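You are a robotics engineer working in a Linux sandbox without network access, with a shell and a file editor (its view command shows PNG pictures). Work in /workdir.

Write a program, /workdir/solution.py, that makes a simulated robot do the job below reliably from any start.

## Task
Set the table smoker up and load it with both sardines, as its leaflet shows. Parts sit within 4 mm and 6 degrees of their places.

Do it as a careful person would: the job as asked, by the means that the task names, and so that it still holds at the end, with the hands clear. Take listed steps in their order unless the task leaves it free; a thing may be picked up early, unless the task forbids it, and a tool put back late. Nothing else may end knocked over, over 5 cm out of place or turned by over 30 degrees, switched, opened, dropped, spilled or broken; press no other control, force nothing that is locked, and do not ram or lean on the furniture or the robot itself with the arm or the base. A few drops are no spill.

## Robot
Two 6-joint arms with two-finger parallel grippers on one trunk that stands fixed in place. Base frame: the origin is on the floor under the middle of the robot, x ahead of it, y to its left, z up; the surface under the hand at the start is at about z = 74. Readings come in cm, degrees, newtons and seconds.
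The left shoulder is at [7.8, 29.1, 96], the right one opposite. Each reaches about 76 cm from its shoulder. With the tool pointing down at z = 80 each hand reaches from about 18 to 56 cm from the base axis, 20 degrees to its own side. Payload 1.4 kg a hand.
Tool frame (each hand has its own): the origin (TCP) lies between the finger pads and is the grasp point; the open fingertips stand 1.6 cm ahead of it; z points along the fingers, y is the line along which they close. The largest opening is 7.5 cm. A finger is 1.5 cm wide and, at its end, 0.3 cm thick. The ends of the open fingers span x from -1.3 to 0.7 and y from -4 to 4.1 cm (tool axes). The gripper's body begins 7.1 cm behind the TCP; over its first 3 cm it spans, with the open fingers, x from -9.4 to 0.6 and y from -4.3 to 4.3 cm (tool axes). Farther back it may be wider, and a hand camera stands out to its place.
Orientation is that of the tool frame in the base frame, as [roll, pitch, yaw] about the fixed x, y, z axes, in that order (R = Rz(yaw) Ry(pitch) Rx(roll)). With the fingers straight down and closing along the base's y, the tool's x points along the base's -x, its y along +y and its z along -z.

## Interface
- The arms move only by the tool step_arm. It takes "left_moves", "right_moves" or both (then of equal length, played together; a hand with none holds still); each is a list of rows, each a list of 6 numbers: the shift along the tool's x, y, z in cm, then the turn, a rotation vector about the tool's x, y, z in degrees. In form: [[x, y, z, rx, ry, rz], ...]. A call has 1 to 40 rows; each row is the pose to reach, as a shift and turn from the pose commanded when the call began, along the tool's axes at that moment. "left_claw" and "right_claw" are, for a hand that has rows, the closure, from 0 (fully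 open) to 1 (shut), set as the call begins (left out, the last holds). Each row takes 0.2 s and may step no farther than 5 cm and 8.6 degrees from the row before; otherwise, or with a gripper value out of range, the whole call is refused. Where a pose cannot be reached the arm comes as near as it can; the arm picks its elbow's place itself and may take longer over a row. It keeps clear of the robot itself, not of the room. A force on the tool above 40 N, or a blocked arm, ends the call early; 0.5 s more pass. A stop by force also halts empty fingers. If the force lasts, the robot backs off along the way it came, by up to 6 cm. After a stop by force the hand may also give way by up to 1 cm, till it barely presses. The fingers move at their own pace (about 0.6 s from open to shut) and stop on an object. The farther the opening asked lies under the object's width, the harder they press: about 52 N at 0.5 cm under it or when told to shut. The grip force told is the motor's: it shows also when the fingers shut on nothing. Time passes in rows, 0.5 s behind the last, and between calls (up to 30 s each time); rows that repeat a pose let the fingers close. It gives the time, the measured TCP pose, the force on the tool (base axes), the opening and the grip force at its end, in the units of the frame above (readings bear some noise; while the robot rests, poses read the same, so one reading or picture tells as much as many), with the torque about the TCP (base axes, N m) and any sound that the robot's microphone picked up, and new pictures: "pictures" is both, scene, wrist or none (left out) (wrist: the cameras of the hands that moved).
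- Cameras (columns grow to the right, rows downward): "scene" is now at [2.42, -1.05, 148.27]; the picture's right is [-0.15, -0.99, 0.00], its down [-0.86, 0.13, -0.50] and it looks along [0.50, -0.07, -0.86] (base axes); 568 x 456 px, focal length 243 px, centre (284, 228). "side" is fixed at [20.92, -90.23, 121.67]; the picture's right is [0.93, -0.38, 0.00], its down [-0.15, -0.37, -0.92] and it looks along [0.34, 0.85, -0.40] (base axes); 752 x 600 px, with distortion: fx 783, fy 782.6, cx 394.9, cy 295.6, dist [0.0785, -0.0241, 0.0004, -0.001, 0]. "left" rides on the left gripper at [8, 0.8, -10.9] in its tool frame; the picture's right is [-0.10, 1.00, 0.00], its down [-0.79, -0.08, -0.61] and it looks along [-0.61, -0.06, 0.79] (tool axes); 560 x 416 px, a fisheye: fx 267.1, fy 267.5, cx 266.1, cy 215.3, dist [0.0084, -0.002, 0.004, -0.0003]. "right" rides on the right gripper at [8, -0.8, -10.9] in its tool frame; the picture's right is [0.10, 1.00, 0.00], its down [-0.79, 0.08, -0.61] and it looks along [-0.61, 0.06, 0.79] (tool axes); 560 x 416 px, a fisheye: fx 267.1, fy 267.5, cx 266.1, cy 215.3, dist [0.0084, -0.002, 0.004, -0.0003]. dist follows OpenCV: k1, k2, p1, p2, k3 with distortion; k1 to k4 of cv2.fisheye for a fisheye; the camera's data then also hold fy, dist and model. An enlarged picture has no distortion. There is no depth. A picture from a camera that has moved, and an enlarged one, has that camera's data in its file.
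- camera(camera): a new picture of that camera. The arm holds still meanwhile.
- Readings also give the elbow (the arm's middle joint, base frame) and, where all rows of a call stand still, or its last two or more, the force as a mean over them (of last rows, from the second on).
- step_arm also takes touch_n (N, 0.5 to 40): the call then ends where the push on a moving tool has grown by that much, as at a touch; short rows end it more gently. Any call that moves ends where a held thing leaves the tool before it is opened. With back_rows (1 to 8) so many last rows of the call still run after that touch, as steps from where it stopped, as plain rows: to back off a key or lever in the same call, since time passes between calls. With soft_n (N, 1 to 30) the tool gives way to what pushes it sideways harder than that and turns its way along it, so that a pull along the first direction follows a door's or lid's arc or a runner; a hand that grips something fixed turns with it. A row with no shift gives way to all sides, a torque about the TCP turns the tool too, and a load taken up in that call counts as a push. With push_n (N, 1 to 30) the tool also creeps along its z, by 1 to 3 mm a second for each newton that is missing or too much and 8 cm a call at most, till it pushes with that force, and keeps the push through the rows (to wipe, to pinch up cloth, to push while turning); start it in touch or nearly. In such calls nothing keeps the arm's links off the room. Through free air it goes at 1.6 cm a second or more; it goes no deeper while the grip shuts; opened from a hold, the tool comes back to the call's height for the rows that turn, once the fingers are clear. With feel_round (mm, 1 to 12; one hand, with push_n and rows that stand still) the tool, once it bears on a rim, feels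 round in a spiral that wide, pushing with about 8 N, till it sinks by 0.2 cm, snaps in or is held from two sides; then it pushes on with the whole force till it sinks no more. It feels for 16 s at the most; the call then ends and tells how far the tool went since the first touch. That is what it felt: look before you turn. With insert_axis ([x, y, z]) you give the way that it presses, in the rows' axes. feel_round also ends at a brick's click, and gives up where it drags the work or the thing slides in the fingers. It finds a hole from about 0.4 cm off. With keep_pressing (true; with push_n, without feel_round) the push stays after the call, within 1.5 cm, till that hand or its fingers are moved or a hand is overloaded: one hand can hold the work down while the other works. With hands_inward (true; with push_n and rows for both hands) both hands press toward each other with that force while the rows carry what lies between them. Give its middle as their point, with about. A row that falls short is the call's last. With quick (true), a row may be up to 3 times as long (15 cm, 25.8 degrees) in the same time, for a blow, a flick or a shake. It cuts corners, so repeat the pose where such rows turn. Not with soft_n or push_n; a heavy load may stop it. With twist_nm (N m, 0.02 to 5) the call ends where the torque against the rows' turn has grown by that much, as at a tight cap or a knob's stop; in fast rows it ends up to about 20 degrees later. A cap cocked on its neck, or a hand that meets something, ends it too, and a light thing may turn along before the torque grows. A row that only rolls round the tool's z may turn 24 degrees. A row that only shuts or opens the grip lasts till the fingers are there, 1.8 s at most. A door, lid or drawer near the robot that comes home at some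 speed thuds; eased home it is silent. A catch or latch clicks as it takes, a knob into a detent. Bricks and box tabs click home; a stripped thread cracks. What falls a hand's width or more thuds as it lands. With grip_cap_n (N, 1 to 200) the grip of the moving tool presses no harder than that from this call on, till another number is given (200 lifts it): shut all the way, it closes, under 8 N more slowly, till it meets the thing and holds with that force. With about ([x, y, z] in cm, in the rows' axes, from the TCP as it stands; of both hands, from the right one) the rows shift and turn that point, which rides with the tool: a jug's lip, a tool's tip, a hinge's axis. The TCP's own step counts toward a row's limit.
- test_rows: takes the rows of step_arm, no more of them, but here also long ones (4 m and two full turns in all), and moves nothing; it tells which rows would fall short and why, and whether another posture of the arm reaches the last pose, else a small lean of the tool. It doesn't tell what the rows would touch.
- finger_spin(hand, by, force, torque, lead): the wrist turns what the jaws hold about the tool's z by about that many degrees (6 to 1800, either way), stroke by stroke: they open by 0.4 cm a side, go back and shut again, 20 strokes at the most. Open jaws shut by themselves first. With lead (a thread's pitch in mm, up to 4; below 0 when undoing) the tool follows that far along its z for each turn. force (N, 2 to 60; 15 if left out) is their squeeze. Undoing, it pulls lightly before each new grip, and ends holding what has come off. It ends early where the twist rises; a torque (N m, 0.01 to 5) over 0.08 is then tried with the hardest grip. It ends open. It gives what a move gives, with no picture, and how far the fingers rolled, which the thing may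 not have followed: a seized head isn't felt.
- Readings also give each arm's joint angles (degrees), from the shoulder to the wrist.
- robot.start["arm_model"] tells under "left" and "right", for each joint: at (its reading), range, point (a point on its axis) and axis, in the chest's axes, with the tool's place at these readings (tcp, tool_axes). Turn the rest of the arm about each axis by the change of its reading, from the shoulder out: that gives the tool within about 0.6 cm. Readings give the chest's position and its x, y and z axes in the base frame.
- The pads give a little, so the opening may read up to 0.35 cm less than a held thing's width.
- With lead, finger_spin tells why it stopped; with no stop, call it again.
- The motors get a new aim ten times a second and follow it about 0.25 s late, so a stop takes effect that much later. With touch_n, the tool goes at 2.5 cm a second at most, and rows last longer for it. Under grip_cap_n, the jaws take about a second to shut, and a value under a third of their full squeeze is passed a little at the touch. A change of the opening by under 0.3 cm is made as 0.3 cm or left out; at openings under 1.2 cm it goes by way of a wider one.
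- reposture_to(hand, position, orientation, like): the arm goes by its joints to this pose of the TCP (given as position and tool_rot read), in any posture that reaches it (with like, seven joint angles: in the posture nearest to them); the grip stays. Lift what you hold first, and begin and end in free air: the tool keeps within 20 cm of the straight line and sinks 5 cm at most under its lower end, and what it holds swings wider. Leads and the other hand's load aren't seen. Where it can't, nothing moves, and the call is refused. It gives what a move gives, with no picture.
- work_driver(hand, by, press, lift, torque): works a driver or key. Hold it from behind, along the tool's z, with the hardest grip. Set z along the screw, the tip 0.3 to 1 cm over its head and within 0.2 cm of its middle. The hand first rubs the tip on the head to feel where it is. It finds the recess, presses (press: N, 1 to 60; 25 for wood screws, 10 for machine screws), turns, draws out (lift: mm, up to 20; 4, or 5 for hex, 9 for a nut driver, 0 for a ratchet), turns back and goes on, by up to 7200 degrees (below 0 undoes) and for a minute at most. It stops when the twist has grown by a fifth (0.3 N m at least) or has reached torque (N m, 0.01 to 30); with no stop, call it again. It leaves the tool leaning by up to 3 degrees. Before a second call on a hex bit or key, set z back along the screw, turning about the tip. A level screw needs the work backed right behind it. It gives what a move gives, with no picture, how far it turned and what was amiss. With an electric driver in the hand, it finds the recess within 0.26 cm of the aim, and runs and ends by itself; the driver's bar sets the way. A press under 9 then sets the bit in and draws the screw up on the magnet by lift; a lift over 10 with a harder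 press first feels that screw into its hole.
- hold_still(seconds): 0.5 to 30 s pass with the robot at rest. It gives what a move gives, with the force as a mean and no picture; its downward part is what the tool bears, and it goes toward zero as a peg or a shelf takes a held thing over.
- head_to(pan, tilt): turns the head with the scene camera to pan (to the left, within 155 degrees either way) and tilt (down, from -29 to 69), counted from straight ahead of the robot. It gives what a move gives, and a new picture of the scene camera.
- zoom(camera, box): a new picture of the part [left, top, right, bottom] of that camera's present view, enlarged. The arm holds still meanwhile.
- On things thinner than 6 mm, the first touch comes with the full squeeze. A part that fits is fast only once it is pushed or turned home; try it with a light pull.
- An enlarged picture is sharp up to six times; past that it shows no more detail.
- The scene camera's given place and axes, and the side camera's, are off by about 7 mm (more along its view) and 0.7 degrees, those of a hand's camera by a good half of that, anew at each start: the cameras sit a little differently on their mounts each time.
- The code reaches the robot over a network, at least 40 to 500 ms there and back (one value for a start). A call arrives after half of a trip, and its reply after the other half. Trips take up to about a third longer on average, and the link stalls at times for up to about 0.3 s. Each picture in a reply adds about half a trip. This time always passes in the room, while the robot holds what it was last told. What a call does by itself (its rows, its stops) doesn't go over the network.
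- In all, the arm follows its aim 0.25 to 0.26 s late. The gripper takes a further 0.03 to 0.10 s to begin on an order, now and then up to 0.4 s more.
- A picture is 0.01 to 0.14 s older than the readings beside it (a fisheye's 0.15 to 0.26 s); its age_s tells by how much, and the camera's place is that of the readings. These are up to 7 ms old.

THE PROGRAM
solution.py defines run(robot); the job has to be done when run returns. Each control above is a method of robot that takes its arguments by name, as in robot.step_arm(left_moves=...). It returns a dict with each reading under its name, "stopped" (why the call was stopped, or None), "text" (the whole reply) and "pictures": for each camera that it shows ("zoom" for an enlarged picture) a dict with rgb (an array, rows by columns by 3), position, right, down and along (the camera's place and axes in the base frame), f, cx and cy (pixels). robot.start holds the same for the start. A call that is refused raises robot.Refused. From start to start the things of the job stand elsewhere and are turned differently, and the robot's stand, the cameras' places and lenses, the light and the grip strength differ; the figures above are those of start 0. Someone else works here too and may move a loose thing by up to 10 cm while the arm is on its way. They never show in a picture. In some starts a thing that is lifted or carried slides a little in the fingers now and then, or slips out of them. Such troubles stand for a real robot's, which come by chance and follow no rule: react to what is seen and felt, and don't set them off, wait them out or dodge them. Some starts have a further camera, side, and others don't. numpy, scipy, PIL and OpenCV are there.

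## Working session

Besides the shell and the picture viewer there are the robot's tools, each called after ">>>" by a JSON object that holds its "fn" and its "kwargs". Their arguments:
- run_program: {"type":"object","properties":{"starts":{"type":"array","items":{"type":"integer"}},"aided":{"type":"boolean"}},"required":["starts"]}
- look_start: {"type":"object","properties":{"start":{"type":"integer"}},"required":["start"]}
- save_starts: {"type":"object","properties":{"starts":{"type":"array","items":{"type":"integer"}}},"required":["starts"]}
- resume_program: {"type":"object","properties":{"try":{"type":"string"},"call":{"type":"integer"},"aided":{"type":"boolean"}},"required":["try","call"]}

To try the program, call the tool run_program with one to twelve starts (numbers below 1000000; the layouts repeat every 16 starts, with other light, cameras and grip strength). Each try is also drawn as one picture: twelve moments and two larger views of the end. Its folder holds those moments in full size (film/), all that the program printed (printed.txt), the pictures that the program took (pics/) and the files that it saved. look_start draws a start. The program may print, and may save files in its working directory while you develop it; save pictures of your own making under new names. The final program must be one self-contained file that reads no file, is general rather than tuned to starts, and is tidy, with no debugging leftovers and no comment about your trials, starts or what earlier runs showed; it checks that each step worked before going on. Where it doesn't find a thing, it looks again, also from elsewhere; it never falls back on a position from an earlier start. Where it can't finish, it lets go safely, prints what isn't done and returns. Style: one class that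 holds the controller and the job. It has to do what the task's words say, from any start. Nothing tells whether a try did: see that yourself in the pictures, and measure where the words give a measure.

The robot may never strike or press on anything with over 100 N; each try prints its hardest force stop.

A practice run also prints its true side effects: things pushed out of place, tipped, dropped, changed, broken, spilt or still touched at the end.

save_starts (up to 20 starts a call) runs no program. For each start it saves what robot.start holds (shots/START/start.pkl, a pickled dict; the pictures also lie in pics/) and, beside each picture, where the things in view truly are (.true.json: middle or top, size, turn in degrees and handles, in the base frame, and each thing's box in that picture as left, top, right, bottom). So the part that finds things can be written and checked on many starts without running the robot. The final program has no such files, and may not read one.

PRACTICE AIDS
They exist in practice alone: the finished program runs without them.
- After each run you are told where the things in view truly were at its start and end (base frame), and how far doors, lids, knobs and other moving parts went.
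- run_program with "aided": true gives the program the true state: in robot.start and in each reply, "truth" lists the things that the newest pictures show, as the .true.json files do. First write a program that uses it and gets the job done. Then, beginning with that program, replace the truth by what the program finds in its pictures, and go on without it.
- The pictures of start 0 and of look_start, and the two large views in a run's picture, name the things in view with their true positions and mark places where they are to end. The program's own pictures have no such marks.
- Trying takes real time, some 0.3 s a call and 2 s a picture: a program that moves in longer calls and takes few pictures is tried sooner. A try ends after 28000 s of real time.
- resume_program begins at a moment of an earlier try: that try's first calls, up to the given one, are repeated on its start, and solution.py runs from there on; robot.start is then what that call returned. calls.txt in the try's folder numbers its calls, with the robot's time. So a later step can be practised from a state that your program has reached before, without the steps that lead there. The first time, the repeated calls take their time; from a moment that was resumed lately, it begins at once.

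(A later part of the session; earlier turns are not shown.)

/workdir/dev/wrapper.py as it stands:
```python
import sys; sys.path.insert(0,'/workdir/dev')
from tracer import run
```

View /workdir/runs/024_start107/film.png

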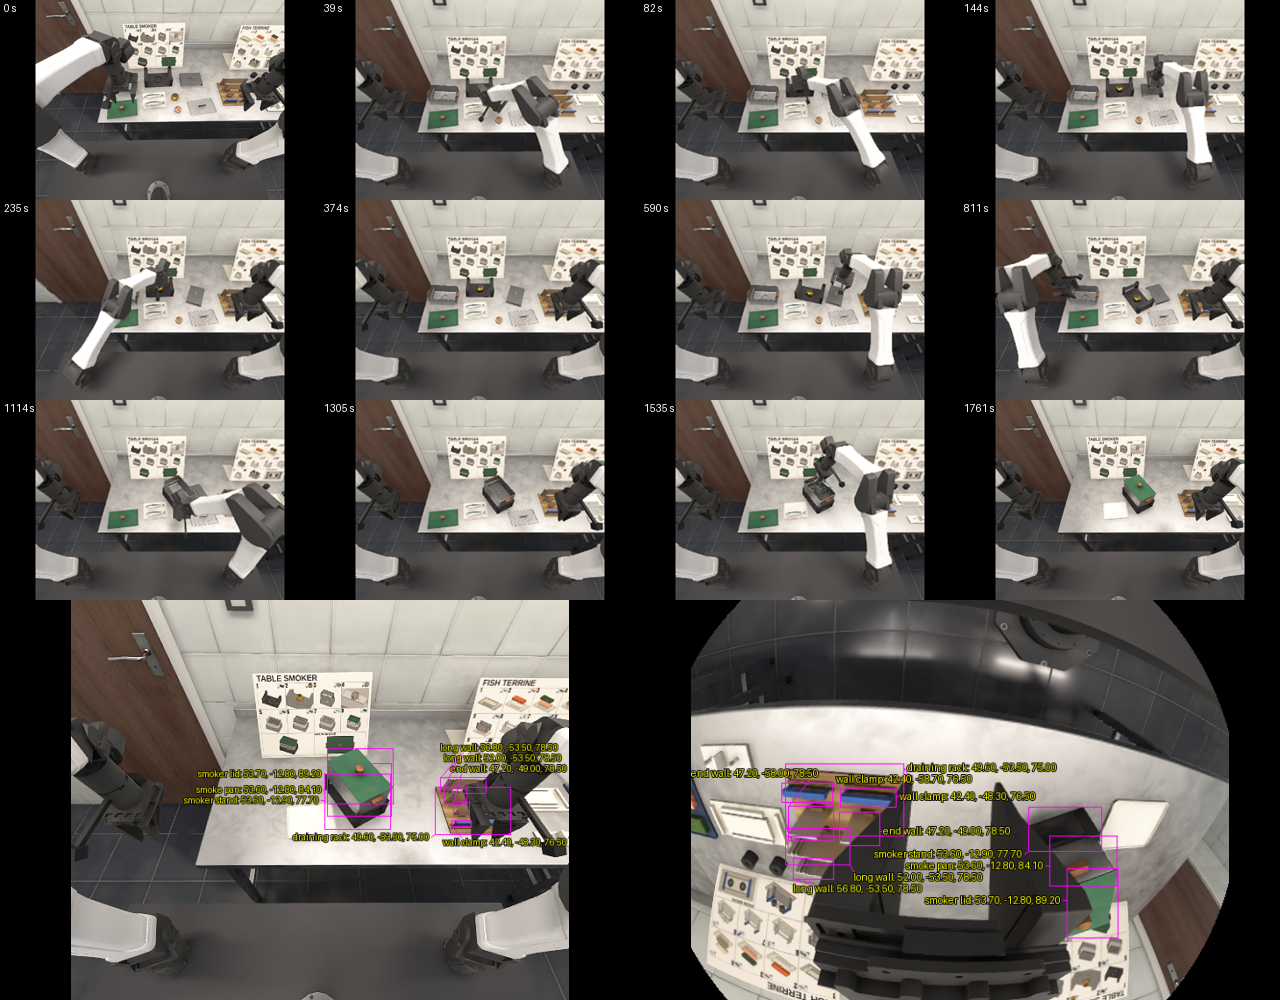

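```bash
cd /workdir; ls runs/024_start107 runs/024_start107/film; cat src/p4_plan.py
```

```text
runs/024_start107:
calls.txt
film
film.png
pics
printed.txt
solution.py

runs/024_start107/film:
00_0s.png
01_39s.png
02_82s.png
03_144s.png
04_235s.png
05_374s.png
06_590s.png
07_811s.png
08_1114s.png
09_1305s.png
10_1535s.png
11_1761s.png


# ---------------------------------------------------------------- grasps

# Where each part belongs: on what and how high above that one's foot. On its way down it passes gates, narrow places
# that high above its seat (0: it is lined up once more before it lands), with this clearance. Its height, as the cameras
# tell it, may be off by slack, and while it is held it seems nearer to the robot by bias.
Seat = namedtuple('Seat', 'support height gates clearance slack bias')
SEATS = {
    'burner': Seat('stand', .6, (.7,), .2, .38, -.03),
    'pan': Seat('stand', 6.2, (1.2,), .2, .6, .08),
    'cup': Seat('pan', .33, (7.45, .55), .2, .38, 0),
    'plate': Seat('pan', .33, (7.45, 3.7, 0), .3, .7, .1),
    'rack': Seat('pan', 4, (3.8, 0), .3, .7, .06),
    'sardine': Seat('pan', 4.4, (3.4, 0), .25, .6, 0),
    'lid': Seat('pan', 7.05, (.75,), .3, .38, .03),
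}
STEPS = ('burner', 'pan', 'cup', 'plate', 'rack', 'sardine 1', 'sardine 2', 'lid')
SARDINE_OFFSET = 2.82
ROUND = ('burner', 'cup')
HEADINGS = {'burner': 1, 'cup': 1, 'sardine': 360}  # the turn after which a part looks the same, if not 180
FOOT = {what: np.array(mirrored([corner])) for what, corner in (
    ('stand', (3, 3, 0)), ('burner', (0, 0, 0)), ('cup', (0, 0, 0)), ('pan', (9.2, 5.8, 0)), ('plate', (7.65, 5.3, 0)),
    ('rack', (8.7, 5.3, 0)), ('sardine', (3.5, .2, .8)), ('lid', (8.7, 5.3, 0)))}

# Holds: where on the part, how high the fingertips, the camera's sides, the width held, the opening to come with,
# how far the fingers reach over it, and a cost.
ALL_SIDES = tuple(range(0, 360, 15))
HOLDS = {
    'stand': [((0, 0), .55, ALL_SIDES, 6.2, 7.5, .7, 0)],
    'burner': [((0, 0), 1.15, ALL_SIDES, 5, 6.2, 1.35, 0)],
    'cup': [((0, 0), .8, ALL_SIDES, 4.5, 5.4, 1.2, 0)],
    'lid': [((0, 0), 1.7, ALL_SIDES, 2.8, 4.4, 2, 0)],
    'pan': [((x, y), 5.4, (0, 180), .2, 2, 2.4, .08 * x * x) for x in (-4, -2, 0, 2, 4) for y in (-5.7, 5.7)],
    'plate': [((x, 0), 2.6, (0, 180), .36, 1.8, .8, .5 * x * x) for x in (-1, 0, 1)] + [((0, 0), 2.6, (90, 270), 4, 5, .8, .6)],
    'rack': [((x, 0), 1, (0, 180), .3, 1.8, 2, .4 * x * x) for x in (-1, 0, 1)] + [((0, 0), 1.2, (90, 270), 4.9, 5.9, 1.8, .6)],
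    'sardine': [((x, 0), .15, (0, 180), 2.8, 3.3, 1.3, .3 * (x + 1.2) ** 2) for x in (-2.2, -1.2, -.2)],
}
# Grasps of one family differ only by a turn that leaves the part looking the same.
Grasp = namedtuple('Grasp', 'pose depth width opening cost family')
LEANS, TOPPLED_LEANS = list(range(-10, 51, 5)), [-80, -70, -60, -50, -40, 65, 75, 85, 95]


def make_grasps(what):
    grasps, families = [], {}
    for (x, y), tips, sides, width, opening, depth, cost in HOLDS[what]:
        for side, lean in itertools.product(sides, LEANS + TOPPLED_LEANS * (what in ROUND)):
            axes = tool((0, 0, 0), side, lean)[:3, :3]
            lowest = min((axes @ [edge, 0, 1.6])[2] for edge in (.7, -.5))
            place = np.array([x, y, 0]) - axes @ [.1, 0, 1.6 - depth / 2]
            same = (x, y, side) if what == 'sardine' else () if what in ROUND else min((x, y, side), (-x, -y, (side + 180) % 360))
            grasps.append(Grasp(pose((*place[:2], tips - lowest), axes), depth, width, opening,
                                cost + ((lean - 10) / 30) ** 2, families.setdefault((same, lean), len(families))))
    return sorted(grasps, key=lambda grasp: grasp.family)


def hull(opening):
    """Points on the fingers, the gripper's body and its camera, in the tool frame."""
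    finger = ((1.6, .7, -.5, .2), (.8, .75, -1.3, .33), (-.1, .8, -2.2, .47), (-1, .9, -3, .6), (-1.8, .95, -3.8, .9),
              (-2.5, 1, -4.5, 1.2), (-3.5, 1.05, -6, 1.6), (-4.2, 1.1, -9.2, 1.9), (-5.3, 1.1, -9.3, 2.35))
    points = [(x, side * (opening / 2 + y), z) for z, front, back, thick in finger for side in (-1, 1)
              for x in np.linspace(back, front, 2 + int((front - back) / 1.4)) for y in (0, thick)]
    points += itertools.product(np.linspace(-9.4, .8, 5), np.linspace(-4.3, 4.3, 5), (-6.3, -8))
    points += itertools.product(range(0, 8), (-1, 1), (-11.3,))
    points += [(8.7 + x, y, z - 11.8) for x, z in ((-1.4, 0), (1.4, 0), (0, 1.4), (0, -1.4)) for y in (-1.8, 1.8)]
    return np.array(points, float)


GRASPS = {what: make_grasps(what) for what in HOLDS}
GRASP_POSES = {what: np.array([grasp.pose for grasp in grasps]) for what, grasps in GRASPS.items()}
GRASP_COSTS = {what: np.array([grasp.cost for grasp in grasps]) for what, grasps in GRASPS.items()}
GRASP_HULLS = {what: np.array([apply(grasp.pose, hull(grasp.opening)) for grasp in grasps]) for what, grasps in GRASPS.items()}
FAMILIES = {what: grasps[-1].family + 1 for what, grasps in GRASPS.items()}
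TALLEST = 8
BERTH = .03 + .05 * np.maximum(np.linalg.norm(hull(0) - [0, 0, 1.6], axis=1) - 1, 0)


def by_family(what, costs):
    return costs.reshape(costs.shape[:-1] + (FAMILIES[what], -1))


def others(layout, *names):
    return [(kind(name), T) for name, T in layout.items() if name not in names]


def crowding(what, T, things):
    """A cost for each grasp of a part at T among things; infinite where the hand doesn't fit."""
    points = apply(T, GRASP_HULLS[what])
    free = np.minimum(room(points, things + [(what, T)]), points[..., 2] - TABLE)
    spare = ((free - BERTH) / (2 * BERTH))[:, BERTH > .3].min(1)
    costs = .4 * np.clip(1 - spare, 0, 1) ** 2 + .8 * (free < BERTH).any(1) + GRASP_COSTS[what] / 2
    return np.where((free > .65 * BERTH).all(1), costs, np.inf)


def beyond(points, ground):
    """How far points are outside the known table, where other things may stand; toward the robot there are none."""
    planes = ground[ground[:, 0] > -.5]
    return (points[..., :2] @ planes[:, :2].T + planes[:, 2]).max(-1)


def trespass(points, ground):
    """A cost for a hand whose points are low over the unknown table."""
    return .5 * (np.maximum(beyond(points, ground) - 3.5, 0) * (points[..., 2] < TABLE + TALLEST + 2.5)).max(-1)


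def access(what, T, things, rise, shunned=()):
    """A cost for each hand and grasp of a part at T, from where it has to go up by rise. It is higher near the
    shunned pairs of hand and tool pose."""
    poses = T @ GRASP_POSES[what]
    costs = np.array([np.maximum(strain(hand, poses), strain(hand, flat(z=rise) @ poses)) for hand in HANDS])
    for hand, failed in shunned:
        costs[HANDS.index(hand)] += .7 * np.exp(-((poses - failed) ** 2 * [4, 4, 4, .05]).sum((1, 2)))
    return costs + crowding(what, T, things)


def survey(what, places, crowded):
    """Like access for many places at once, by place, hand and family, with one crowding for all."""
    usable = np.isfinite(crowded)
    costs = np.full((len(places), 2, len(crowded)), np.inf)
    for h, hand in enumerate(HANDS):
        near = np.linalg.norm(places[:, :2, 3] - SHOULDER[hand][:2], axis=1) < 72
        costs[np.ix_(near, [h], usable)] = (strain(hand, places[near, None] @ GRASP_POSES[what][usable]) + crowded[usable])[:, None]
    return by_family(what, costs).min(-1)


# ---------------------------------------------------------------- plans

Transfer = namedtuple('Transfer', 'cost hand grasp goal')
Slide = namedtuple('Slide', 'cost route')
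TOLL, DETOUR, CRAMPED = 1.5, 3.0, 16.0


def seat_pose(name, layout, flip=0):
    """Where a part belongs, its support being where the layout has it."""
    seat = SEATS[kind(name)]
    offset = {'sardine 1': SARDINE_OFFSET, 'sardine 2': -SARDINE_OFFSET}.get(name, 0)
    return layout[seat.support] @ flat(yaw=flip) @ flat(0, offset, seat.height)


def rise(name):
    return SEATS[kind(name)].gates[0] + 1


def transfer(name, layout, goal, lift, ground, shunned=()):
    """The best hand and grasp to take a part to goal, and that goal turned as the grasp will bring it."""
    what, things = kind(name), others(layout, name)
    pick, place = (by_family(what, access(what, T, things, up, shunned) + trespass(apply(T, GRASP_HULLS[what]), ground))
                   for T, up in ((layout[name], 3), (goal, lift)))
    costs = pick.min(-1) + place.min(-1)
    h, family = np.unravel_index(costs.argmin(), costs.shape)
    taken, given = (GRASPS[what][family * pick.shape[-1] + side[h, family].argmin()] for side in (pick, place))
    return Transfer(costs.min(), HANDS[h], taken, goal @ given.pose @ inv(taken.pose))


def clear_at(what, places, things, ground, margin):
    """At which places a part would stand on the known table with that much room around it."""
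    x, y = HALF_SIZE[what]
    ring = [(a, b) for a in np.linspace(-x, x, 9) for b in np.linspace(-y, y, 7)]
    points = apply(places, np.array([(a, b, .5) for a, b in ring]))
    on_table = (points[..., :2] @ ground[:, :2].T + ground[:, 2]).max((1, 2)) < 0
    result = on_table.copy()
    for other, T in things:
        local = np.abs(apply(inv(T), points.reshape(-1, 3))[:, :2]).reshape(len(places), -1, 2)
        result &= np.linalg.norm(np.maximum(local - HALF_SIZE[other], 0), axis=-1).min(1) > margin
    return result


def free_places(name, layout, ground):
    yaws = range(0, HEADINGS.get(kind(name), 180), 20)
    places = np.array([flat(x, y, TABLE, yaw) for x in np.arange(24, 64, 2.) for y in np.arange(-40, 41, 2.) for yaw in yaws])
    return places[clear_at(kind(name), places, others(layout, name), ground, 1.2)]


def resting_place(name, layout, ground, hand, grasp, near):
    """A free place on the table, not far from near, where the hand can put down what it holds."""
    places = free_places(name, layout, ground)
    places = np.vstack([places @ flat(yaw=yaw) for yaw in range(0, 360, 30 if kind(name) in ROUND else 180)])
    costs = strain(hand, places @ grasp.pose) + .1 * np.linalg.norm(places[:, :2, 3] - near[:2, 3], axis=1)
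    for index in np.argsort(costs)[:200]:
        points = apply(places[index] @ grasp.pose, hull(grasp.opening))
        if costs[index] < np.inf and room(points, others(layout, name)).min() > .8 and not trespass(points, ground):
            return places[index]
    return near


def stopover(name, layout, goal, ground, shunned):
    """A transfer to a free place on the table from where the part can better be taken to goal."""
    what, things = kind(name), others(layout, name)
    places = free_places(name, layout, ground)
    there = survey(what, places, crowding(what, flat(z=TABLE), []))
    first = (there + by_family(what, access(what, layout[name], things, 3)).min(-1)).min((1, 2))
    second = (there + by_family(what, access(what, goal, things, rise(name))).min(-1)).min((1, 2))
    plans = [Transfer(np.inf, None, None, None)]
    for index in np.argsort(first + second)[:40:4]:
        plan = transfer(name, layout, places[index], 3, ground, shunned)
        onward = transfer(name, {**layout, name: plan.goal}, goal, rise(name), ground, shunned)
        plans.append(plan._replace(cost=plan.cost + onward.cost))
    return min(plans, key=lambda plan: plan.cost)


def tipped(what, slant):
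    """A round part tipped that far toward its x, its lowest point at zero."""
    return pose((0, 0, HALF_SIZE[what][0] * np.sin(np.radians(slant))), turn([0, np.radians(slant), 0]))


def righting(name, layout, ground, shunned):
    """A transfer that turns a toppled round part up so far that it drops on its foot, or lays it where that can be done."""
    what, spots, plans = kind(name), free_places(name, layout, ground), [Transfer(np.inf, None, None, None)]
    pick = by_family(what, access(what, layout[name], others(layout, name), 3)).min(-1)
    for slant in (25, 42, 90):
        places = np.vstack([spots @ flat(yaw=yaw) @ tipped(what, slant) for yaw in range(0, 360, 30)])
        there = survey(what, places, crowding(what, flat(z=TABLE) @ tipped(what, slant), []))
        rest = slant / 20 + np.where(slant == 90, 2 * there.min((1, 2)), 0)
        for index in np.argsort((there + pick).min((1, 2)) + rest)[:240:10]:
            plan = transfer(name, layout, places[index], 3, ground, shunned)
            plans.append(plan._replace(cost=plan.cost + rest[index]))
    return min(plans, key=lambda plan: plan.cost)


def aside(name, layout, ground):
    """A transfer to a free place on the table that leaves more room round the stand."""
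    places = free_places(name, layout, ground)
    gaps = np.linalg.norm(apply(places, SKELETON[kind(name)])[..., :2] - layout['stand'][:2, 3], axis=-1).min(1)
    plans = [transfer(name, layout, place, 3, ground) for place in places[np.argsort(-gaps)[:8]]]
    return next((plan for plan in plans if plan.cost < DETOUR), Transfer(np.inf, None, None, None))


def with_stand_at(T, layout, done):
    motion = T @ inv(layout['stand'])
    return {name: motion @ place if name == 'stand' or name in done else place for name, place in layout.items()}


def outlook(layout, done, stands, flips):
    """What each step still to do would cost, by pose of the stand and step."""
    layout, columns = dict(layout), {}
    motions = stands @ inv(layout['stand'])
    built = ['stand'] + list(done)
    for name in (name for name in STEPS if name not in done):
        what, goals = kind(name), [seat_pose(name, layout, flip) for flip in (flips if kind(name) == 'sardine' else [0])]
        pick = by_family(what, access(what, layout[name], others(layout, name, *built[:len(built) * (len(stands) > 1)]), 3)).min(-1)
        crowded = crowding(what, goals[0], [(kind(part), layout[part]) for part in built])
        place = np.array([survey(what, flat(z=rise(name)) @ motions @ goal, crowded) for goal in goals])
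        columns[name] = np.minimum((place + pick).min((2, 3)), place.min((2, 3)) + DETOUR + pick.min())
        layout[name] = goals[0]
        built.append(name)
    costs = np.stack([np.broadcast_to(column, (len(flips), len(stands))) for column in columns.values()], -1)
    best = np.minimum(costs, 20).sum(-1).argmin(0)
    return costs[best, np.arange(len(stands))], np.array(flips)[best]


def burden(costs):
    return np.minimum(costs, 20).sum(-1)


def best_slide(layout, done, ground, flips):
    """The least cost of the steps still to do, and the poses along which the stand is to be slid for that."""
    start = layout['stand']
    stay = Slide(burden(outlook(layout, done, start[None], flips)[0])[0], [])
    if stay.cost < TOLL + .4 * (len(STEPS) - len(done)):
        return stay
    cells = list(itertools.product(range(-11, 4), range(-13, 14), range(-8, 9)))
    places = np.array([flat(start[0, 3] + 1.75 * i, start[1, 3] + 1.75 * j, TABLE, heading(start) + 15 * k) for i, j, k in cells])
    things = others(layout, 'stand', *done)
    near = np.min([np.linalg.norm(places[:, :2, 3] - SHOULDER[hand][:2], axis=1) for hand in HANDS], axis=0) < 65
    free = {cell: place for cell, place, ok in zip(cells, places, near & clear_at('stand', places, things, ground, .9)) if ok}
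    routes, queue = {}, [(0., (0, 0, 0), [])]
    while queue:
        length, cell, route = heapq.heappop(queue)
        if cell not in routes:
            routes[cell] = length, route
            for step in itertools.product((-1, 0, 1), repeat=3):
                after = tuple(np.add(cell, step))
                if after in free and after not in routes:
                    heapq.heappush(queue, (length + np.linalg.norm(step), after, route + [after]))
    ends = [cell for cell in routes if any(cell) and sum(cell) % 2 == 0]
    if not ends:
        return stay
    effort = TOLL + .1 * np.array([routes[cell][0] for cell in ends])
    rough = effort + burden(outlook(layout, done, np.array([free[cell] for cell in ends]), flips)[0])
    slides = [stay]
    for index in np.argsort(rough)[:12:2]:
        route = [free[cell] for cell in routes[ends[index]][1]]
        costs = outlook(with_stand_at(route[-1], layout, done), done, route[-1][None], flips)[0]
        slides.append(Slide(effort[index] + burden(costs)[0], route))
    return min(slides, key=lambda slide: slide.cost)


def clearing(layout, done, ground, flips, cost):
    """A loose part and its transfer aside, if a slide of the stand then beats this cost."""
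    best = None
    for name in ('plate', 'rack', 'cup', 'pan', 'lid'):
        plan = aside(name, layout, ground)
        if plan.cost < np.inf:
            total = DETOUR + plan.cost + best_slide({**layout, name: plan.goal}, done, ground, flips).cost
            if total < cost:
                best, cost = (name, plan), total
    return best


def stroke(layout, done, route, shunned):
    """The hand and grasp to move the stand by, and as much of the route as that grasp can follow."""
    costs = []
    for T in [layout['stand']] + route:
        moved = with_stand_at(T, layout, done)
        costs.append(access('stand', T, others(moved, 'stand'), 1 if costs else 3, shunned))
    worst = np.maximum.accumulate(costs)
    count = max([n for n in range(1, len(route) + 1) if worst[n].min() < 4], default=0)
    h, index = np.unravel_index((worst[count] + np.mean(costs[:count + 1], axis=0)).argmin(), worst[count].shape)
    return HANDS[h], GRASPS['stand'][index], route[:count]


def fallen(what, T, things):
    """Where a part lands if it falls straight down from T."""
    falls = np.arange(0, 30, .2)
    points = apply(T, SKELETON[what]) - falls[:, None, None] * [0, 0, 1]
    return flat(z=-falls[np.argmax(np.minimum(room(points, things), points[..., 2] - TABLE).min(1) < .1)]) @ T


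def known_table(layout):
    """Half-planes (a x + b y + c < 0) around where the parts stand, and a little farther behind the stand."""
    corners = [apply(T, np.c_[mirrored([(*HALF_SIZE[kind(name)], 0)])]) for name, T in layout.items()]
    behind = layout['stand'][:3, 3] + [[12.5, -7, 0], [12.5, 7, 0]]
    planes = ConvexHull(np.vstack(corners + [behind])[:, :2]).equations
    return planes - [0, 0, 1]
```

```bash
cd /workdir; cp dev/wrapper.py solution.py; ls dev/limit dev/inject.pkl 2>&1; df -h /workdir | tail -1; du -sh runs
```

```text
ls: cannot access 'dev/limit': No such file or directory
ls: cannot access 'dev/inject.pkl': No such file or directory
/dev/vda        252G   12G   70G  15% /
11G	runs
```

>>> {"fn": "run_program", "kwargs": {"starts": [45,46,47,48,49,50,51,52,73,74,123], "aided": true}}

```text
start 45: the program ran to its end; ended at 990 s after 573 calls; force stops 0; side effects: none; picture: runs/025_start45/film.png
truly, at the start (base frame, cm): smoker stand middle [52.0, 4.6, 77.7], turned -98.0 degrees; spirit burner middle [48.1, -12.6, 75.8], turned 22.0 degrees; smoke pan middle [51.3, 29.4, 77.9], turned -86.0 degrees; wood chip cup middle [29.2, -7.1, 75.0], turned -95.0 degrees; drip plate middle [63.0, -30.8, 75.7], turned -72.0 degrees; wire rack middle [36.1, -23.5, 75.5], turned -84.0 degrees; sardine middle [32.4, 5.9, 75.2], turned -90.0 degrees; sardine middle [38.0, 5.9, 75.2], turned -90.0 degrees; smoker lid middle [35.5, 26.5, 75.9], turned -91.0 degrees; sardine tray middle [35.2, 5.9, 74.4], turned -90.0 degrees; table smoker leaflet middle [75.9, 14.3, 87.3], turned -97.0 degrees; wall clamp middle [37.4, -43.3, 76.5], turned 0.0 degrees; end wall middle [42.2, -44.0, 78.5], turned -90.0 degrees
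truly, at the end (base frame, cm): smoker stand middle [48.3, -3.6, 77.7], turned -113.0 degrees; spirit burner middle [48.2, -3.6, 76.4], turned 105.0 degrees; smoke pan middle [48.4, -3.7, 84.1], turned -113.0 degrees; wood chip cup middle [48.3, -3.6, 81.6], turned 133.0 degrees; drip plate middle [48.5, -3.6, 82.3], turned -113.0 degrees; wire rack middle [48.4, -3.6, 85.7], turned -113.0 degrees; sardine middle [51.1, -4.8, 85.4], turned -113.0 degrees; sardine middle [45.7, -2.7, 85.4], turned -114.0 degrees; smoker lid middle [48.4, -3.9, 89.2], turned -113.0 degrees; wall clamp middle [37.4, -43.3, 76.5], turned 0.0 degrees; end wall middle [42.2, -44.0, 78.5], turned -90.0 degrees; wall clamp middle [37.4, -53.7, 76.5], turned 0.0 degrees; end wall middle [42.2, -53.0, 78.5], turned -90.0 degrees; long wall middle [47.0, -48.5, 78.5], turned -90.0 degrees; draining rack middle [44.6, -48.5, 75.0], turned -90.0 degrees; long wall middle [51.8, -48.5, 78.5], turned -90.0 degrees
done 8 looks 248 real 1542 [(292, 'right  9 (right hand): held thing left tool; c'), (558, 'right  7 (right hand): held thing left tool; c'), (583, 'rack is not where it was'), (985, 'The smoker is set up and loaded.')]

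start 46: the program ran to its end; ended at 529 s after 216 calls; force stops 0; side effects: none; picture: runs/025_start46/film.png
truly, at the start (base frame, cm): smoker stand middle [52.0, -6.0, 77.7], turned -84.0 degrees; spirit burner middle [40.6, -16.3, 75.8], turned -90.0 degrees; smoke pan middle [55.3, 18.1, 77.9], turned -79.0 degrees; wood chip cup middle [33.3, -21.1, 75.0], turned 170.0 degrees; drip plate middle [55.0, -25.6, 75.7], turned 171.0 degrees; wire rack middle [34.9, -35.8, 75.5], turned -25.0 degrees; sardine middle [32.1, -2.1, 75.2], turned -90.0 degrees; sardine middle [37.7, -2.1, 75.2], turned -90.0 degrees; smoker lid middle [35.3, 17.3, 75.9], turned -89.0 degrees; sardine tray middle [34.9, -2.1, 74.4], turned -90.0 degrees
truly, at the end (base frame, cm): smoker stand middle [49.5, -6.7, 77.7], turned -94.0 degrees; spirit burner middle [49.5, -6.7, 76.4], turned -83.0 degrees; smoke pan middle [49.5, -6.7, 84.1], turned -94.0 degrees; wood chip cup middle [33.3, -21.1, 75.0], turned 170.0 degrees; drip plate middle [55.0, -25.6, 75.7], turned 171.0 degrees; wire rack middle [34.9, -35.8, 75.5], turned -25.0 degrees; sardine middle [32.1, -2.1, 75.2], turned -90.0 degrees; sardine middle [37.7, -2.1, 75.2], turned -90.0 degrees; smoker lid middle [35.3, 17.3, 75.9], turned -89.0 degrees; wall clamp middle [37.4, -53.3, 76.5], turned 0.0 degrees; end wall middle [42.2, -54.0, 78.5], turned -90.0 degrees; long wall middle [47.0, -58.5, 78.5], turned -90.0 degrees; wall clamp middle [37.4, -63.7, 76.5], turned 0.0 degrees; end wall middle [42.2, -63.0, 78.5], turned -90.0 degrees; draining rack middle [44.6, -58.5, 75.0], turned -90.0 degrees; long wall middle [51.8, -58.5, 78.5], turned -90.0 degrees
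done 2 looks 109 real 1183 [(145, 'right  11 (right hand): held thing left tool; '), (370, 'cup is not where it was'), (415, 'cup is not where it was'), (425, 'no hand can move cup'), (425, 'no hand can move cup'), (425, 'no hand can move cup'), (425, 'no hand can move cup'), (425, 'no hand can move cup'), (425, 'Not done: cup, plate, rack, sardine 1, sardine')]

start 47: the program ran to its end; ended at 1706 s after 725 calls; force stops 18, the hardest at 46 N; side effects: none; picture: runs/025_start47/film.png
truly, at the start (base frame, cm): smoker stand middle [54.2, 1.4, 77.7], turned -180.0 degrees; spirit burner middle [43.1, -11.6, 75.8], turned 19.0 degrees; smoke pan middle [52.1, 24.0, 77.9], turned -92.0 degrees; wood chip cup middle [31.8, -11.1, 75.0], turned 33.0 degrees; drip plate middle [54.1, -24.7, 75.7], turned -82.0 degrees; wire rack middle [36.2, -29.5, 75.5], turned -65.0 degrees; sardine middle [29.6, 5.5, 75.2], turned -90.0 degrees; sardine middle [35.2, 5.5, 75.2], turned -90.0 degrees; smoker lid middle [33.9, 25.5, 75.9], turned -93.0 degrees; sardine tray middle [32.4, 5.5, 74.4], turned -90.0 degrees; wall clamp middle [37.4, -48.3, 76.5], turned 0.0 degrees; end wall middle [42.2, -49.0, 78.5], turned -90.0 degrees
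truly, at the end (base frame, cm): smoker stand middle [45.4, -6.7, 77.7], turned -105.0 degrees; spirit burner middle [45.3, -6.7, 76.4], turned 93.0 degrees; smoke pan middle [45.4, -6.7, 84.1], turned -105.0 degrees; wood chip cup middle [45.4, -6.8, 81.6], turned -80.0 degrees; drip plate middle [45.4, -6.7, 82.3], turned -105.0 degrees; wire rack middle [45.3, -6.7, 85.7], turned 75.0 degrees; sardine middle [42.8, -6.1, 85.4], turned -106.0 degrees; sardine middle [48.0, -7.5, 85.4], turned -104.0 degrees; smoker lid middle [45.4, -6.9, 89.2], turned -105.0 degrees; wall clamp middle [37.4, -48.3, 76.5], turned 0.0 degrees; end wall middle [42.2, -49.0, 78.5], turned -90.0 degrees; wall clamp middle [37.4, -58.7, 76.5], turned 0.0 degrees; long wall middle [47.0, -53.5, 78.5], turned -90.0 degrees; end wall middle [42.2, -58.0, 78.5], turned -90.0 degrees; draining rack middle [44.6, -53.5, 75.0], turned -90.0 degrees; long wall middle [51.8, -53.5, 78.5], turned -90.0 degrees
done 8 looks 318 real 2092 [(426, 'right  12 (right hand): held thing left tool; '), (478, 'right  6 (right hand): force on tool passed it'), (519, 'right  6 (right hand): force on tool passed it'), (561, 'right  6 (right hand): force on tool passed it'), (602, 'right  6 (right hand): force on tool passed it'), (642, 'right  6 (right hand): force on tool passed it'), (676, 'right  40 (right hand): force on tool passed i'), (718, 'right  6 (right hand): force on tool passed it'), (758, 'right  6 (right hand): force on tool passed it'), (797, 'right  6 (right hand): force on tool passed it'), (830, 'right  39 (right hand): force on tool passed i'), (870, 'right  6 (right hand): force on tool passed it'), (874, 'right  15 (right hand): force on tool passed i'), (913, 'right  7 (right hand): force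 on tool passed it'), (954, 'right  7 (right hand): force on tool passed it'), (979, 'right  29 (right hand): force on tool passed i'), (1001, 'right  29 (right hand): force on tool passed i'), (1023, 'right  29 (right hand): force on tool passed i'), (1044, 'right  29 (right hand): force on tool passed i'), (1699, 'The smoker is set up and loaded.')]

start 48: the program ran to its end; ended at 1142 s after 648 calls; force stops 0; side effects: none; picture: runs/025_start48/film.png
truly, at the start (base frame, cm): smoker stand middle [54.5, -3.8, 77.7], turned 105.0 degrees; spirit burner middle [42.4, -20.0, 75.8], turned -109.0 degrees; smoke pan middle [58.3, 24.1, 77.9], turned -1.0 degrees; wood chip cup middle [30.6, -17.7, 75.0], turned -75.0 degrees; drip plate middle [55.8, -34.2, 75.7], turned -70.0 degrees; wire rack middle [38.6, -34.7, 75.5], turned 91.0 degrees; sardine middle [34.7, -3.1, 75.2], turned -87.0 degrees; sardine middle [40.3, -2.8, 75.2], turned -87.0 degrees; smoker lid middle [36.7, 19.3, 75.9], turned -96.0 degrees; sardine tray middle [37.5, -3.0, 74.4], turned -87.0 degrees; wall clamp middle [37.4, -53.3, 76.5], turned 0.0 degrees; end wall middle [42.2, -54.0, 78.5], turned -90.0 degrees
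truly, at the end (base frame, cm): smoker stand middle [49.9, -15.7, 77.7], turned 45.0 degrees; spirit burner middle [49.9, -15.7, 76.4], turned -77.0 degrees; smoke pan middle [49.9, -15.5, 84.1], turned 45.0 degrees; wood chip cup middle [49.9, -15.5, 81.6], turned -60.0 degrees; drip plate middle [49.9, -15.7, 82.3], turned -135.0 degrees; wire rack middle [49.9, -15.5, 85.7], turned 46.0 degrees; sardine middle [47.9, -13.7, 85.4], turned -135.0 degrees; sardine middle [52.0, -17.5, 85.4], turned -136.0 degrees; smoker lid middle [49.9, -15.6, 89.2], turned -135.0 degrees; wall clamp middle [37.4, -53.3, 76.5], turned 0.0 degrees; end wall middle [42.2, -54.0, 78.5], turned -90.0 degrees; wall clamp middle [37.4, -63.7, 76.5], turned 0.0 degrees; long wall middle [47.0, -58.5, 78.5], turned -90.0 degrees; end wall middle [42.2, -63.0, 78.5], turned -90.0 degrees; draining rack middle [44.6, -58.5, 75.0], turned -90.0 degrees; long wall middle [51.8, -58.5, 78.5], turned -90.0 degrees
done 8 looks 285 real 1706 [(299, 'put pan'), (673, 'reseat plate'), (1026, 'reseat sardine 2'), (1137, 'The smoker is set up and loaded.')]

start 49: the program ran to its end; ended at 842 s after 508 calls; force stops 0; side effects: none; picture: runs/025_start49/film.png
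truly, at the start (base frame, cm): smoker stand middle [51.6, 5.2, 77.7], turned -83.0 degrees; spirit burner middle [38.2, -6.0, 75.8], turned -178.0 degrees; smoke pan middle [47.6, 28.9, 77.9], turned -88.0 degrees; wood chip cup middle [30.9, -6.2, 75.0], turned -163.0 degrees; drip plate middle [57.3, -21.0, 75.7], turned 109.0 degrees; wire rack middle [39.1, -19.8, 75.5], turned -176.0 degrees; sardine middle [27.9, 9.9, 75.2], turned -86.0 degrees; sardine middle [33.5, 10.3, 75.2], turned -86.0 degrees; smoker lid middle [28.1, 34.5, 75.9], turned -85.0 degrees; sardine tray middle [30.7, 10.1, 74.4], turned -86.0 degrees; wall clamp middle [32.4, -38.3, 76.5], turned 0.0 degrees; end wall middle [37.2, -39.0, 78.5], turned -90.0 degrees
truly, at the end (base frame, cm): smoker stand middle [45.8, -2.6, 77.7], turned -23.0 degrees; spirit burner middle [45.7, -2.6, 76.4], turned -19.0 degrees; smoke pan middle [45.9, -2.7, 84.1], turned -23.0 degrees; wood chip cup middle [45.8, -2.6, 81.6], turned 111.0 degrees; drip plate middle [45.8, -2.6, 82.3], turned 158.0 degrees; wire rack middle [45.9, -2.7, 85.7], turned 158.0 degrees; sardine middle [44.7, -5.2, 85.4], turned -23.0 degrees; sardine middle [47.0, -0.2, 85.4], turned -22.0 degrees; smoker lid middle [45.9, -2.8, 89.2], turned 157.0 degrees; wall clamp middle [32.4, -38.3, 76.5], turned 0.0 degrees; end wall middle [37.2, -39.0, 78.5], turned -90.0 degrees; wall clamp middle [32.4, -48.7, 76.5], turned 0.0 degrees; end wall middle [37.2, -48.0, 78.5], turned -90.0 degrees; long wall middle [42.0, -43.5, 78.5], turned -90.0 degrees; draining rack middle [39.6, -43.5, 75.0], turned -90.0 degrees; long wall middle [46.8, -43.5, 78.5], turned -90.0 degrees
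done 8 looks 213 real 1347 [(837, 'The smoker is set up and loaded.')]

start 50: the program ran to its end; ended at 1002 s after 542 calls; force stops 0; side effects: none; picture: runs/025_start50/film.png
truly, at the start (base frame, cm): smoker stand middle [50.1, -5.3, 77.7], turned 116.0 degrees; spirit burner middle [35.4, -12.3, 75.8], turned -86.0 degrees; smoke pan middle [45.0, 23.3, 77.9], turned -99.0 degrees; wood chip cup middle [27.3, -11.8, 75.0], turned -71.0 degrees; drip plate middle [52.0, -28.1, 75.7], turned -163.0 degrees; wire rack middle [31.6, -31.2, 75.5], turned -115.0 degrees; sardine middle [26.3, 1.8, 75.2], turned -90.0 degrees; sardine middle [31.9, 1.8, 75.2], turned -90.0 degrees; smoker lid middle [28.2, 21.9, 75.9], turned -84.0 degrees; sardine tray middle [29.1, 1.8, 74.4], turned -90.0 degrees; wall clamp middle [32.4, -48.3, 76.5], turned 0.0 degrees; end wall middle [37.2, -49.0, 78.5], turned -90.0 degrees
truly, at the end (base frame, cm): smoker stand middle [43.0, -5.4, 77.7], turned 87.0 degrees; spirit burner middle [42.9, -5.4, 76.4], turned -43.0 degrees; smoke pan middle [43.1, -5.5, 84.1], turned -93.0 degrees; wood chip cup middle [43.2, -5.5, 81.6], turned -164.0 degrees; drip plate middle [43.1, -5.5, 82.3], turned -93.0 degrees; wire rack middle [43.3, -5.4, 85.7], turned -93.0 degrees; sardine middle [40.4, -5.3, 85.4], turned -93.0 degrees; sardine middle [45.8, -5.6, 85.4], turned -92.0 degrees; smoker lid middle [43.1, -5.6, 89.2], turned -93.0 degrees; wall clamp middle [32.4, -48.3, 76.5], turned 0.0 degrees; end wall middle [37.2, -49.0, 78.5], turned -90.0 degrees; long wall middle [42.0, -53.5, 78.5], turned -90.0 degrees; end wall middle [37.2, -58.0, 78.5], turned -90.0 degrees; wall clamp middle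 [32.4, -58.7, 76.5], turned 0.0 degrees; draining rack middle [39.6, -53.5, 75.0], turned -90.0 degrees; long wall middle [46.8, -53.5, 78.5], turned -90.0 degrees
done 8 looks 236 real 1515 [(652, 'reseat rack'), (996, 'The smoker is set up and loaded.')]

start 51: the program ran to its end; ended at 616 s after 234 calls; force stops 0; side effects: none; picture: runs/025_start51/film.png
truly, at the start (base frame, cm): smoker stand middle [47.2, 4.9, 77.7], turned -94.0 degrees; spirit burner middle [48.2, -11.0, 75.8], turned 172.0 degrees; smoke pan middle [52.1, 30.2, 77.9], turned 82.0 degrees; wood chip cup middle [57.3, -15.6, 75.0], turned 163.0 degrees; drip plate middle [40.2, -23.9, 75.7], turned 94.0 degrees; wire rack middle [26.2, -21.5, 75.5], turned -98.0 degrees; sardine middle [28.1, -1.2, 75.2], turned -100.0 degrees; sardine middle [33.6, -2.2, 75.2], turned -100.0 degrees; smoker lid middle [34.4, 29.5, 75.9], turned 73.0 degrees; sardine tray middle [30.9, -1.7, 74.4], turned -100.0 degrees; wall clamp middle [32.4, -43.3, 76.5], turned 0.0 degrees; end wall middle [37.2, -44.0, 78.5], turned -90.0 degrees
truly, at the end (base frame, cm): smoker stand middle [47.2, 4.9, 77.7], turned -94.0 degrees; spirit burner middle [47.3, 4.9, 76.4], turned -117.0 degrees; smoke pan middle [47.2, 4.8, 84.1], turned 86.0 degrees; wood chip cup middle [57.3, -15.6, 75.0], turned 163.0 degrees; drip plate middle [40.2, -23.9, 75.7], turned 94.0 degrees; wire rack middle [26.2, -21.5, 75.5], turned -98.0 degrees; sardine middle [28.1, -1.2, 75.2], turned -100.0 degrees; sardine middle [33.6, -2.2, 75.2], turned -100.0 degrees; smoker lid middle [34.4, 29.5, 75.9], turned 73.0 degrees; wall clamp middle [32.4, -43.3, 76.5], turned 0.0 degrees; end wall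 middle [37.2, -44.0, 78.5], turned -90.0 degrees; long wall middle [42.0, -48.5, 78.5], turned -90.0 degrees; wall clamp middle [32.4, -53.7, 76.5], turned 0.0 degrees; end wall middle [37.2, -53.0, 78.5], turned -90.0 degrees; draining rack middle [39.6, -48.5, 75.0], turned -90.0 degrees; long wall middle [46.8, -48.5, 78.5], turned -90.0 degrees
done 2 looks 99 real 1076 [(408, 'cup is not where it was'), (457, 'cup is not where it was'), (506, 'cup is not where it was'), (560, 'cup is not where it was'), (606, 'cup is not where it was'), (615, 'Not done: cup, plate, rack, sardine 1, sardine')]

start 52: the program ran to its end; ended at 1145 s after 625 calls; force stops 0; side effects: none; picture: runs/025_start52/film.png
truly, at the start (base frame, cm): smoker stand middle [55.1, 2.7, 77.7], turned 179.0 degrees; spirit burner middle [46.9, -9.7, 75.8], turned -128.0 degrees; smoke pan middle [56.1, 24.6, 77.9], turned -89.0 degrees; wood chip cup middle [31.5, -12.7, 75.0], turned 39.0 degrees; drip plate middle [60.3, -26.1, 75.7], turned -94.0 degrees; wire rack middle [33.8, -30.1, 75.5], turned -100.0 degrees; sardine middle [30.8, 1.1, 75.2], turned -86.0 degrees; sardine middle [36.4, 1.5, 75.2], turned -86.0 degrees; smoker lid middle [40.0, 21.9, 75.9], turned -92.0 degrees; sardine tray middle [33.6, 1.3, 74.4], turned -86.0 degrees; wall clamp middle [37.4, -48.3, 76.5], turned 0.0 degrees; end wall middle [42.2, -49.0, 78.5], turned -90.0 degrees
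truly, at the end (base frame, cm): smoker stand middle [48.4, -6.3, 77.7], turned -106.0 degrees; spirit burner middle [48.4, -6.3, 76.4], turned -9.0 degrees; smoke pan middle [48.5, -6.4, 84.1], turned -106.0 degrees; wood chip cup middle [48.6, -6.3, 81.6], turned -38.0 degrees; drip plate middle [48.7, -6.3, 82.3], turned -106.0 degrees; wire rack middle [48.5, -6.3, 85.7], turned 74.0 degrees; sardine middle [51.2, -7.2, 85.4], turned -106.0 degrees; sardine middle [45.8, -5.6, 85.4], turned -106.0 degrees; smoker lid middle [48.6, -6.5, 89.2], turned -106.0 degrees; wall clamp middle [37.4, -48.3, 76.5], turned 0.0 degrees; end wall middle [42.2, -49.0, 78.5], turned -90.0 degrees; wall clamp middle [37.4, -58.7, 76.5], turned 0.0 degrees; long wall middle [47.0, -53.5, 78.5], turned -90.0 degrees; end wall middle [42.2, -58.0, 78.5], turned -90.0 degrees; draining rack middle [44.6, -53.5, 75.0], turned -90.0 degrees; long wall middle [51.8, -53.5, 78.5], turned -90.0 degrees
done 8 looks 256 real 1651 [(1138, 'The smoker is set up and loaded.')]

start 73: the program ran to its end; ended at 1301 s after 663 calls; force stops 0; side effects: none; picture: runs/025_start73/film.png
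truly, at the start (base frame, cm): smoker stand middle [58.1, 1.3, 77.7], turned 97.0 degrees; spirit burner middle [45.1, -7.8, 75.8], turned -102.0 degrees; smoke pan middle [58.0, 28.6, 77.9], turned -94.0 degrees; wood chip cup middle [36.2, -7.9, 75.0], turned 71.0 degrees; drip plate middle [59.9, -22.4, 75.7], turned -3.0 degrees; wire rack middle [42.8, -24.7, 75.5], turned -85.0 degrees; sardine middle [37.6, 5.9, 75.2], turned -84.0 degrees; sardine middle [43.2, 6.5, 75.2], turned -84.0 degrees; smoker lid middle [39.8, 29.5, 75.9], turned -173.0 degrees; sardine tray middle [40.4, 6.2, 74.4], turned -84.0 degrees; wall clamp middle [42.4, -43.3, 76.5], turned 0.0 degrees; end wall middle [47.2, -44.0, 78.5], turned -90.0 degrees
truly, at the end (base frame, cm): smoker stand middle [54.1, -5.5, 77.7], turned 46.0 degrees; spirit burner middle [54.1, -5.4, 76.4], turned -86.0 degrees; smoke pan middle [54.1, -5.4, 84.1], turned -134.0 degrees; wood chip cup middle [54.1, -5.4, 81.6], turned 56.0 degrees; drip plate middle [54.2, -5.3, 82.3], turned 47.0 degrees; wire rack middle [54.0, -5.4, 85.7], turned 47.0 degrees; sardine middle [56.0, -7.4, 85.4], turned -134.0 degrees; sardine middle [52.2, -3.4, 85.4], turned -134.0 degrees; smoker lid middle [54.1, -5.4, 89.2], turned 46.0 degrees; wall clamp middle [42.4, -43.3, 76.5], turned 0.0 degrees; end wall middle [47.2, -44.0, 78.5], turned -90.0 degrees; wall clamp middle [42.4, -53.7, 76.5], turned 0.0 degrees; end wall middle [47.2, -53.0, 78.5], turned -90.0 degrees; long wall middle [52.0, -48.5, 78.5], turned -90.0 degrees; draining rack middle [49.6, -48.5, 75.0], turned -90.0 degrees; long wall middle [56.8, -48.5, 78.5], turned -90.0 degrees
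done 8 looks 281 real 1785 [(247, 'put pan'), (1012, 'put sardine 2'), (1295, 'The smoker is set up and loaded.')]

start 74: the program ran to its end; ended at 2743 s after 1931 calls; force stops 0; side effects: none; picture: runs/025_start74/film.png
truly, at the start (base frame, cm): smoker stand middle [59.7, -6.7, 77.7], turned -91.0 degrees; spirit burner middle [46.1, -17.8, 75.8], turned -91.0 degrees; smoke pan middle [59.8, 18.3, 77.9], turned -78.0 degrees; wood chip cup middle [37.5, -17.5, 75.0], turned -79.0 degrees; drip plate middle [57.5, -34.7, 75.7], turned -44.0 degrees; wire rack middle [38.7, -30.8, 75.5], turned -88.0 degrees; sardine middle [36.4, -2.8, 75.2], turned -95.0 degrees; sardine middle [42.0, -3.3, 75.2], turned -95.0 degrees; smoker lid middle [41.8, 17.8, 75.9], turned -104.0 degrees; sardine tray middle [39.2, -3.1, 74.4], turned -95.0 degrees; wall clamp middle [42.4, -53.3, 76.5], turned 0.0 degrees
truly, at the end (base frame, cm): smoker stand middle [52.8, -16.2, 77.7], turned -19.0 degrees; spirit burner middle [52.9, -16.1, 76.4], turned 68.0 degrees; smoke pan middle [52.9, -16.1, 84.1], turned 162.0 degrees; wood chip cup middle [52.9, -16.2, 81.6], turned -113.0 degrees; drip plate middle [53.3, -16.1, 82.3], turned -18.0 degrees; wire rack middle [52.9, -16.2, 85.7], turned -18.0 degrees; sardine middle [53.9, -13.5, 85.4], turned 161.0 degrees; sardine middle [52.1, -18.9, 85.4], turned 162.0 degrees; smoker lid middle [53.0, -16.3, 89.2], turned 162.0 degrees; wall clamp middle [42.4, -53.3, 76.5], turned 0.0 degrees; end wall middle [47.2, -54.0, 78.5], turned -90.0 degrees; wall clamp middle [42.4, -63.7, 76.5], turned 0.0 degrees; end wall middle [47.2, -63.0, 78.5], turned -90.0 degrees; long wall middle [52.0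, -58.5, 78.5], turned -90.0 degrees; draining rack middle [49.6, -58.5, 75.0], turned -90.0 degrees; long wall middle [56.8, -58.5, 78.5], turned -90.0 degrees
done 8 looks 719 real 3862 [(145, 'right  1 (right hand): held thing left tool; c'), (280, 'put pan'), (478, 'reseat pan'), (978, 'reseat rack'), (1133, 'reseat rack'), (1280, 'reseat rack'), (1426, 'reseat rack'), (1582, 'reseat rack'), (1746, 'reseat rack'), (1912, 'reseat rack'), (2081, 'reseat rack'), (2253, 'reseat rack'), (2416, 'reseat rack'), (2739, 'The smoker is set up and loaded.')]

start 123: the program ran to its end; ended at 1688 s after 877 calls; force stops 0; side effects: none; picture: runs/025_start123/film.png
truly, at the start (base frame, cm): smoker stand middle [62.3, -0.5, 77.7], turned -87.0 degrees; spirit burner middle [46.4, -11.7, 75.8], turned -91.0 degrees; smoke pan middle [54.7, 23.9, 77.9], turned -93.0 degrees; wood chip cup middle [37.2, -12.9, 75.0], turned -75.0 degrees; drip plate middle [61.6, -24.4, 75.7], turned -89.0 degrees; wire rack middle [39.7, -28.8, 75.5], turned -82.0 degrees; sardine middle [42.1, 1.9, 75.2], turned -84.0 degrees; sardine middle [47.6, 2.4, 75.2], turned -84.0 degrees; smoker lid middle [38.5, 22.5, 75.9], turned -83.0 degrees; wall clamp middle [42.4, -48.3, 76.5], turned 0.0 degrees; end wall middle [47.2, -49.0, 78.5], turned -90.0 degrees; wall clamp middle [42.4, -58.7, 76.5], turned 0.0 degrees; end wall middle [47.2, -58.0, 78.5], turned -90.0 degrees; long wall middle [52.0, -53.5, 78.5], turned -90.0 degrees; draining rack middle [49.6, -53.5, 75.0], turned -90.0 degrees; long wall middle [56.8, -53.5, 78.5], turned -90.0 degrees
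truly, at the end (base frame, cm): smoker stand middle [55.9, -15.5, 77.7], turned 173.0 degrees; spirit burner middle [55.8, -15.5, 76.4], turned -128.0 degrees; smoke pan middle [56.0, -15.4, 84.1], turned -7.0 degrees; wood chip cup middle [55.9, -15.4, 81.6], turned -67.0 degrees; drip plate middle [56.0, -15.3, 82.3], turned 173.0 degrees; wire rack middle [56.1, -15.5, 85.7], turned -7.0 degrees; sardine middle [56.3, -12.7, 85.4], turned 173.0 degrees; sardine middle [55.5, -18.3, 85.4], turned 173.0 degrees; smoker lid middle [56.1, -15.5, 89.2], turned 173.0 degrees; wall clamp middle [42.4, -48.3, 76.5], turned 0.0 degrees; end wall middle [47.2, -49.0, 78.5], turned -90.0 degrees; wall clamp middle [42.4, -58.7, 76.5], turned 0.0 degrees; end wall middle [47.2, -58.0, 78.5], turned -90.0 degrees; long wall middle [52.0, -53.5, 78.5], turned -90.0 degrees; draining rack middle [49.6, -53.5, 75.0], turned -90.0 degrees; long wall middle [56.8, -53.5, 78.5], turned -90.0 degrees
done 8 looks 371 real 2116 [(165, 'put plate'), (425, 'put pan'), (617, 'left hand does not get where it should'), (634, 'put pan'), (838, 'reseat pan'), (1264, 'put sardine 1'), (1518, 'fingers do not get round lid'), (1681, 'The smoker is set up and loaded.')]
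```

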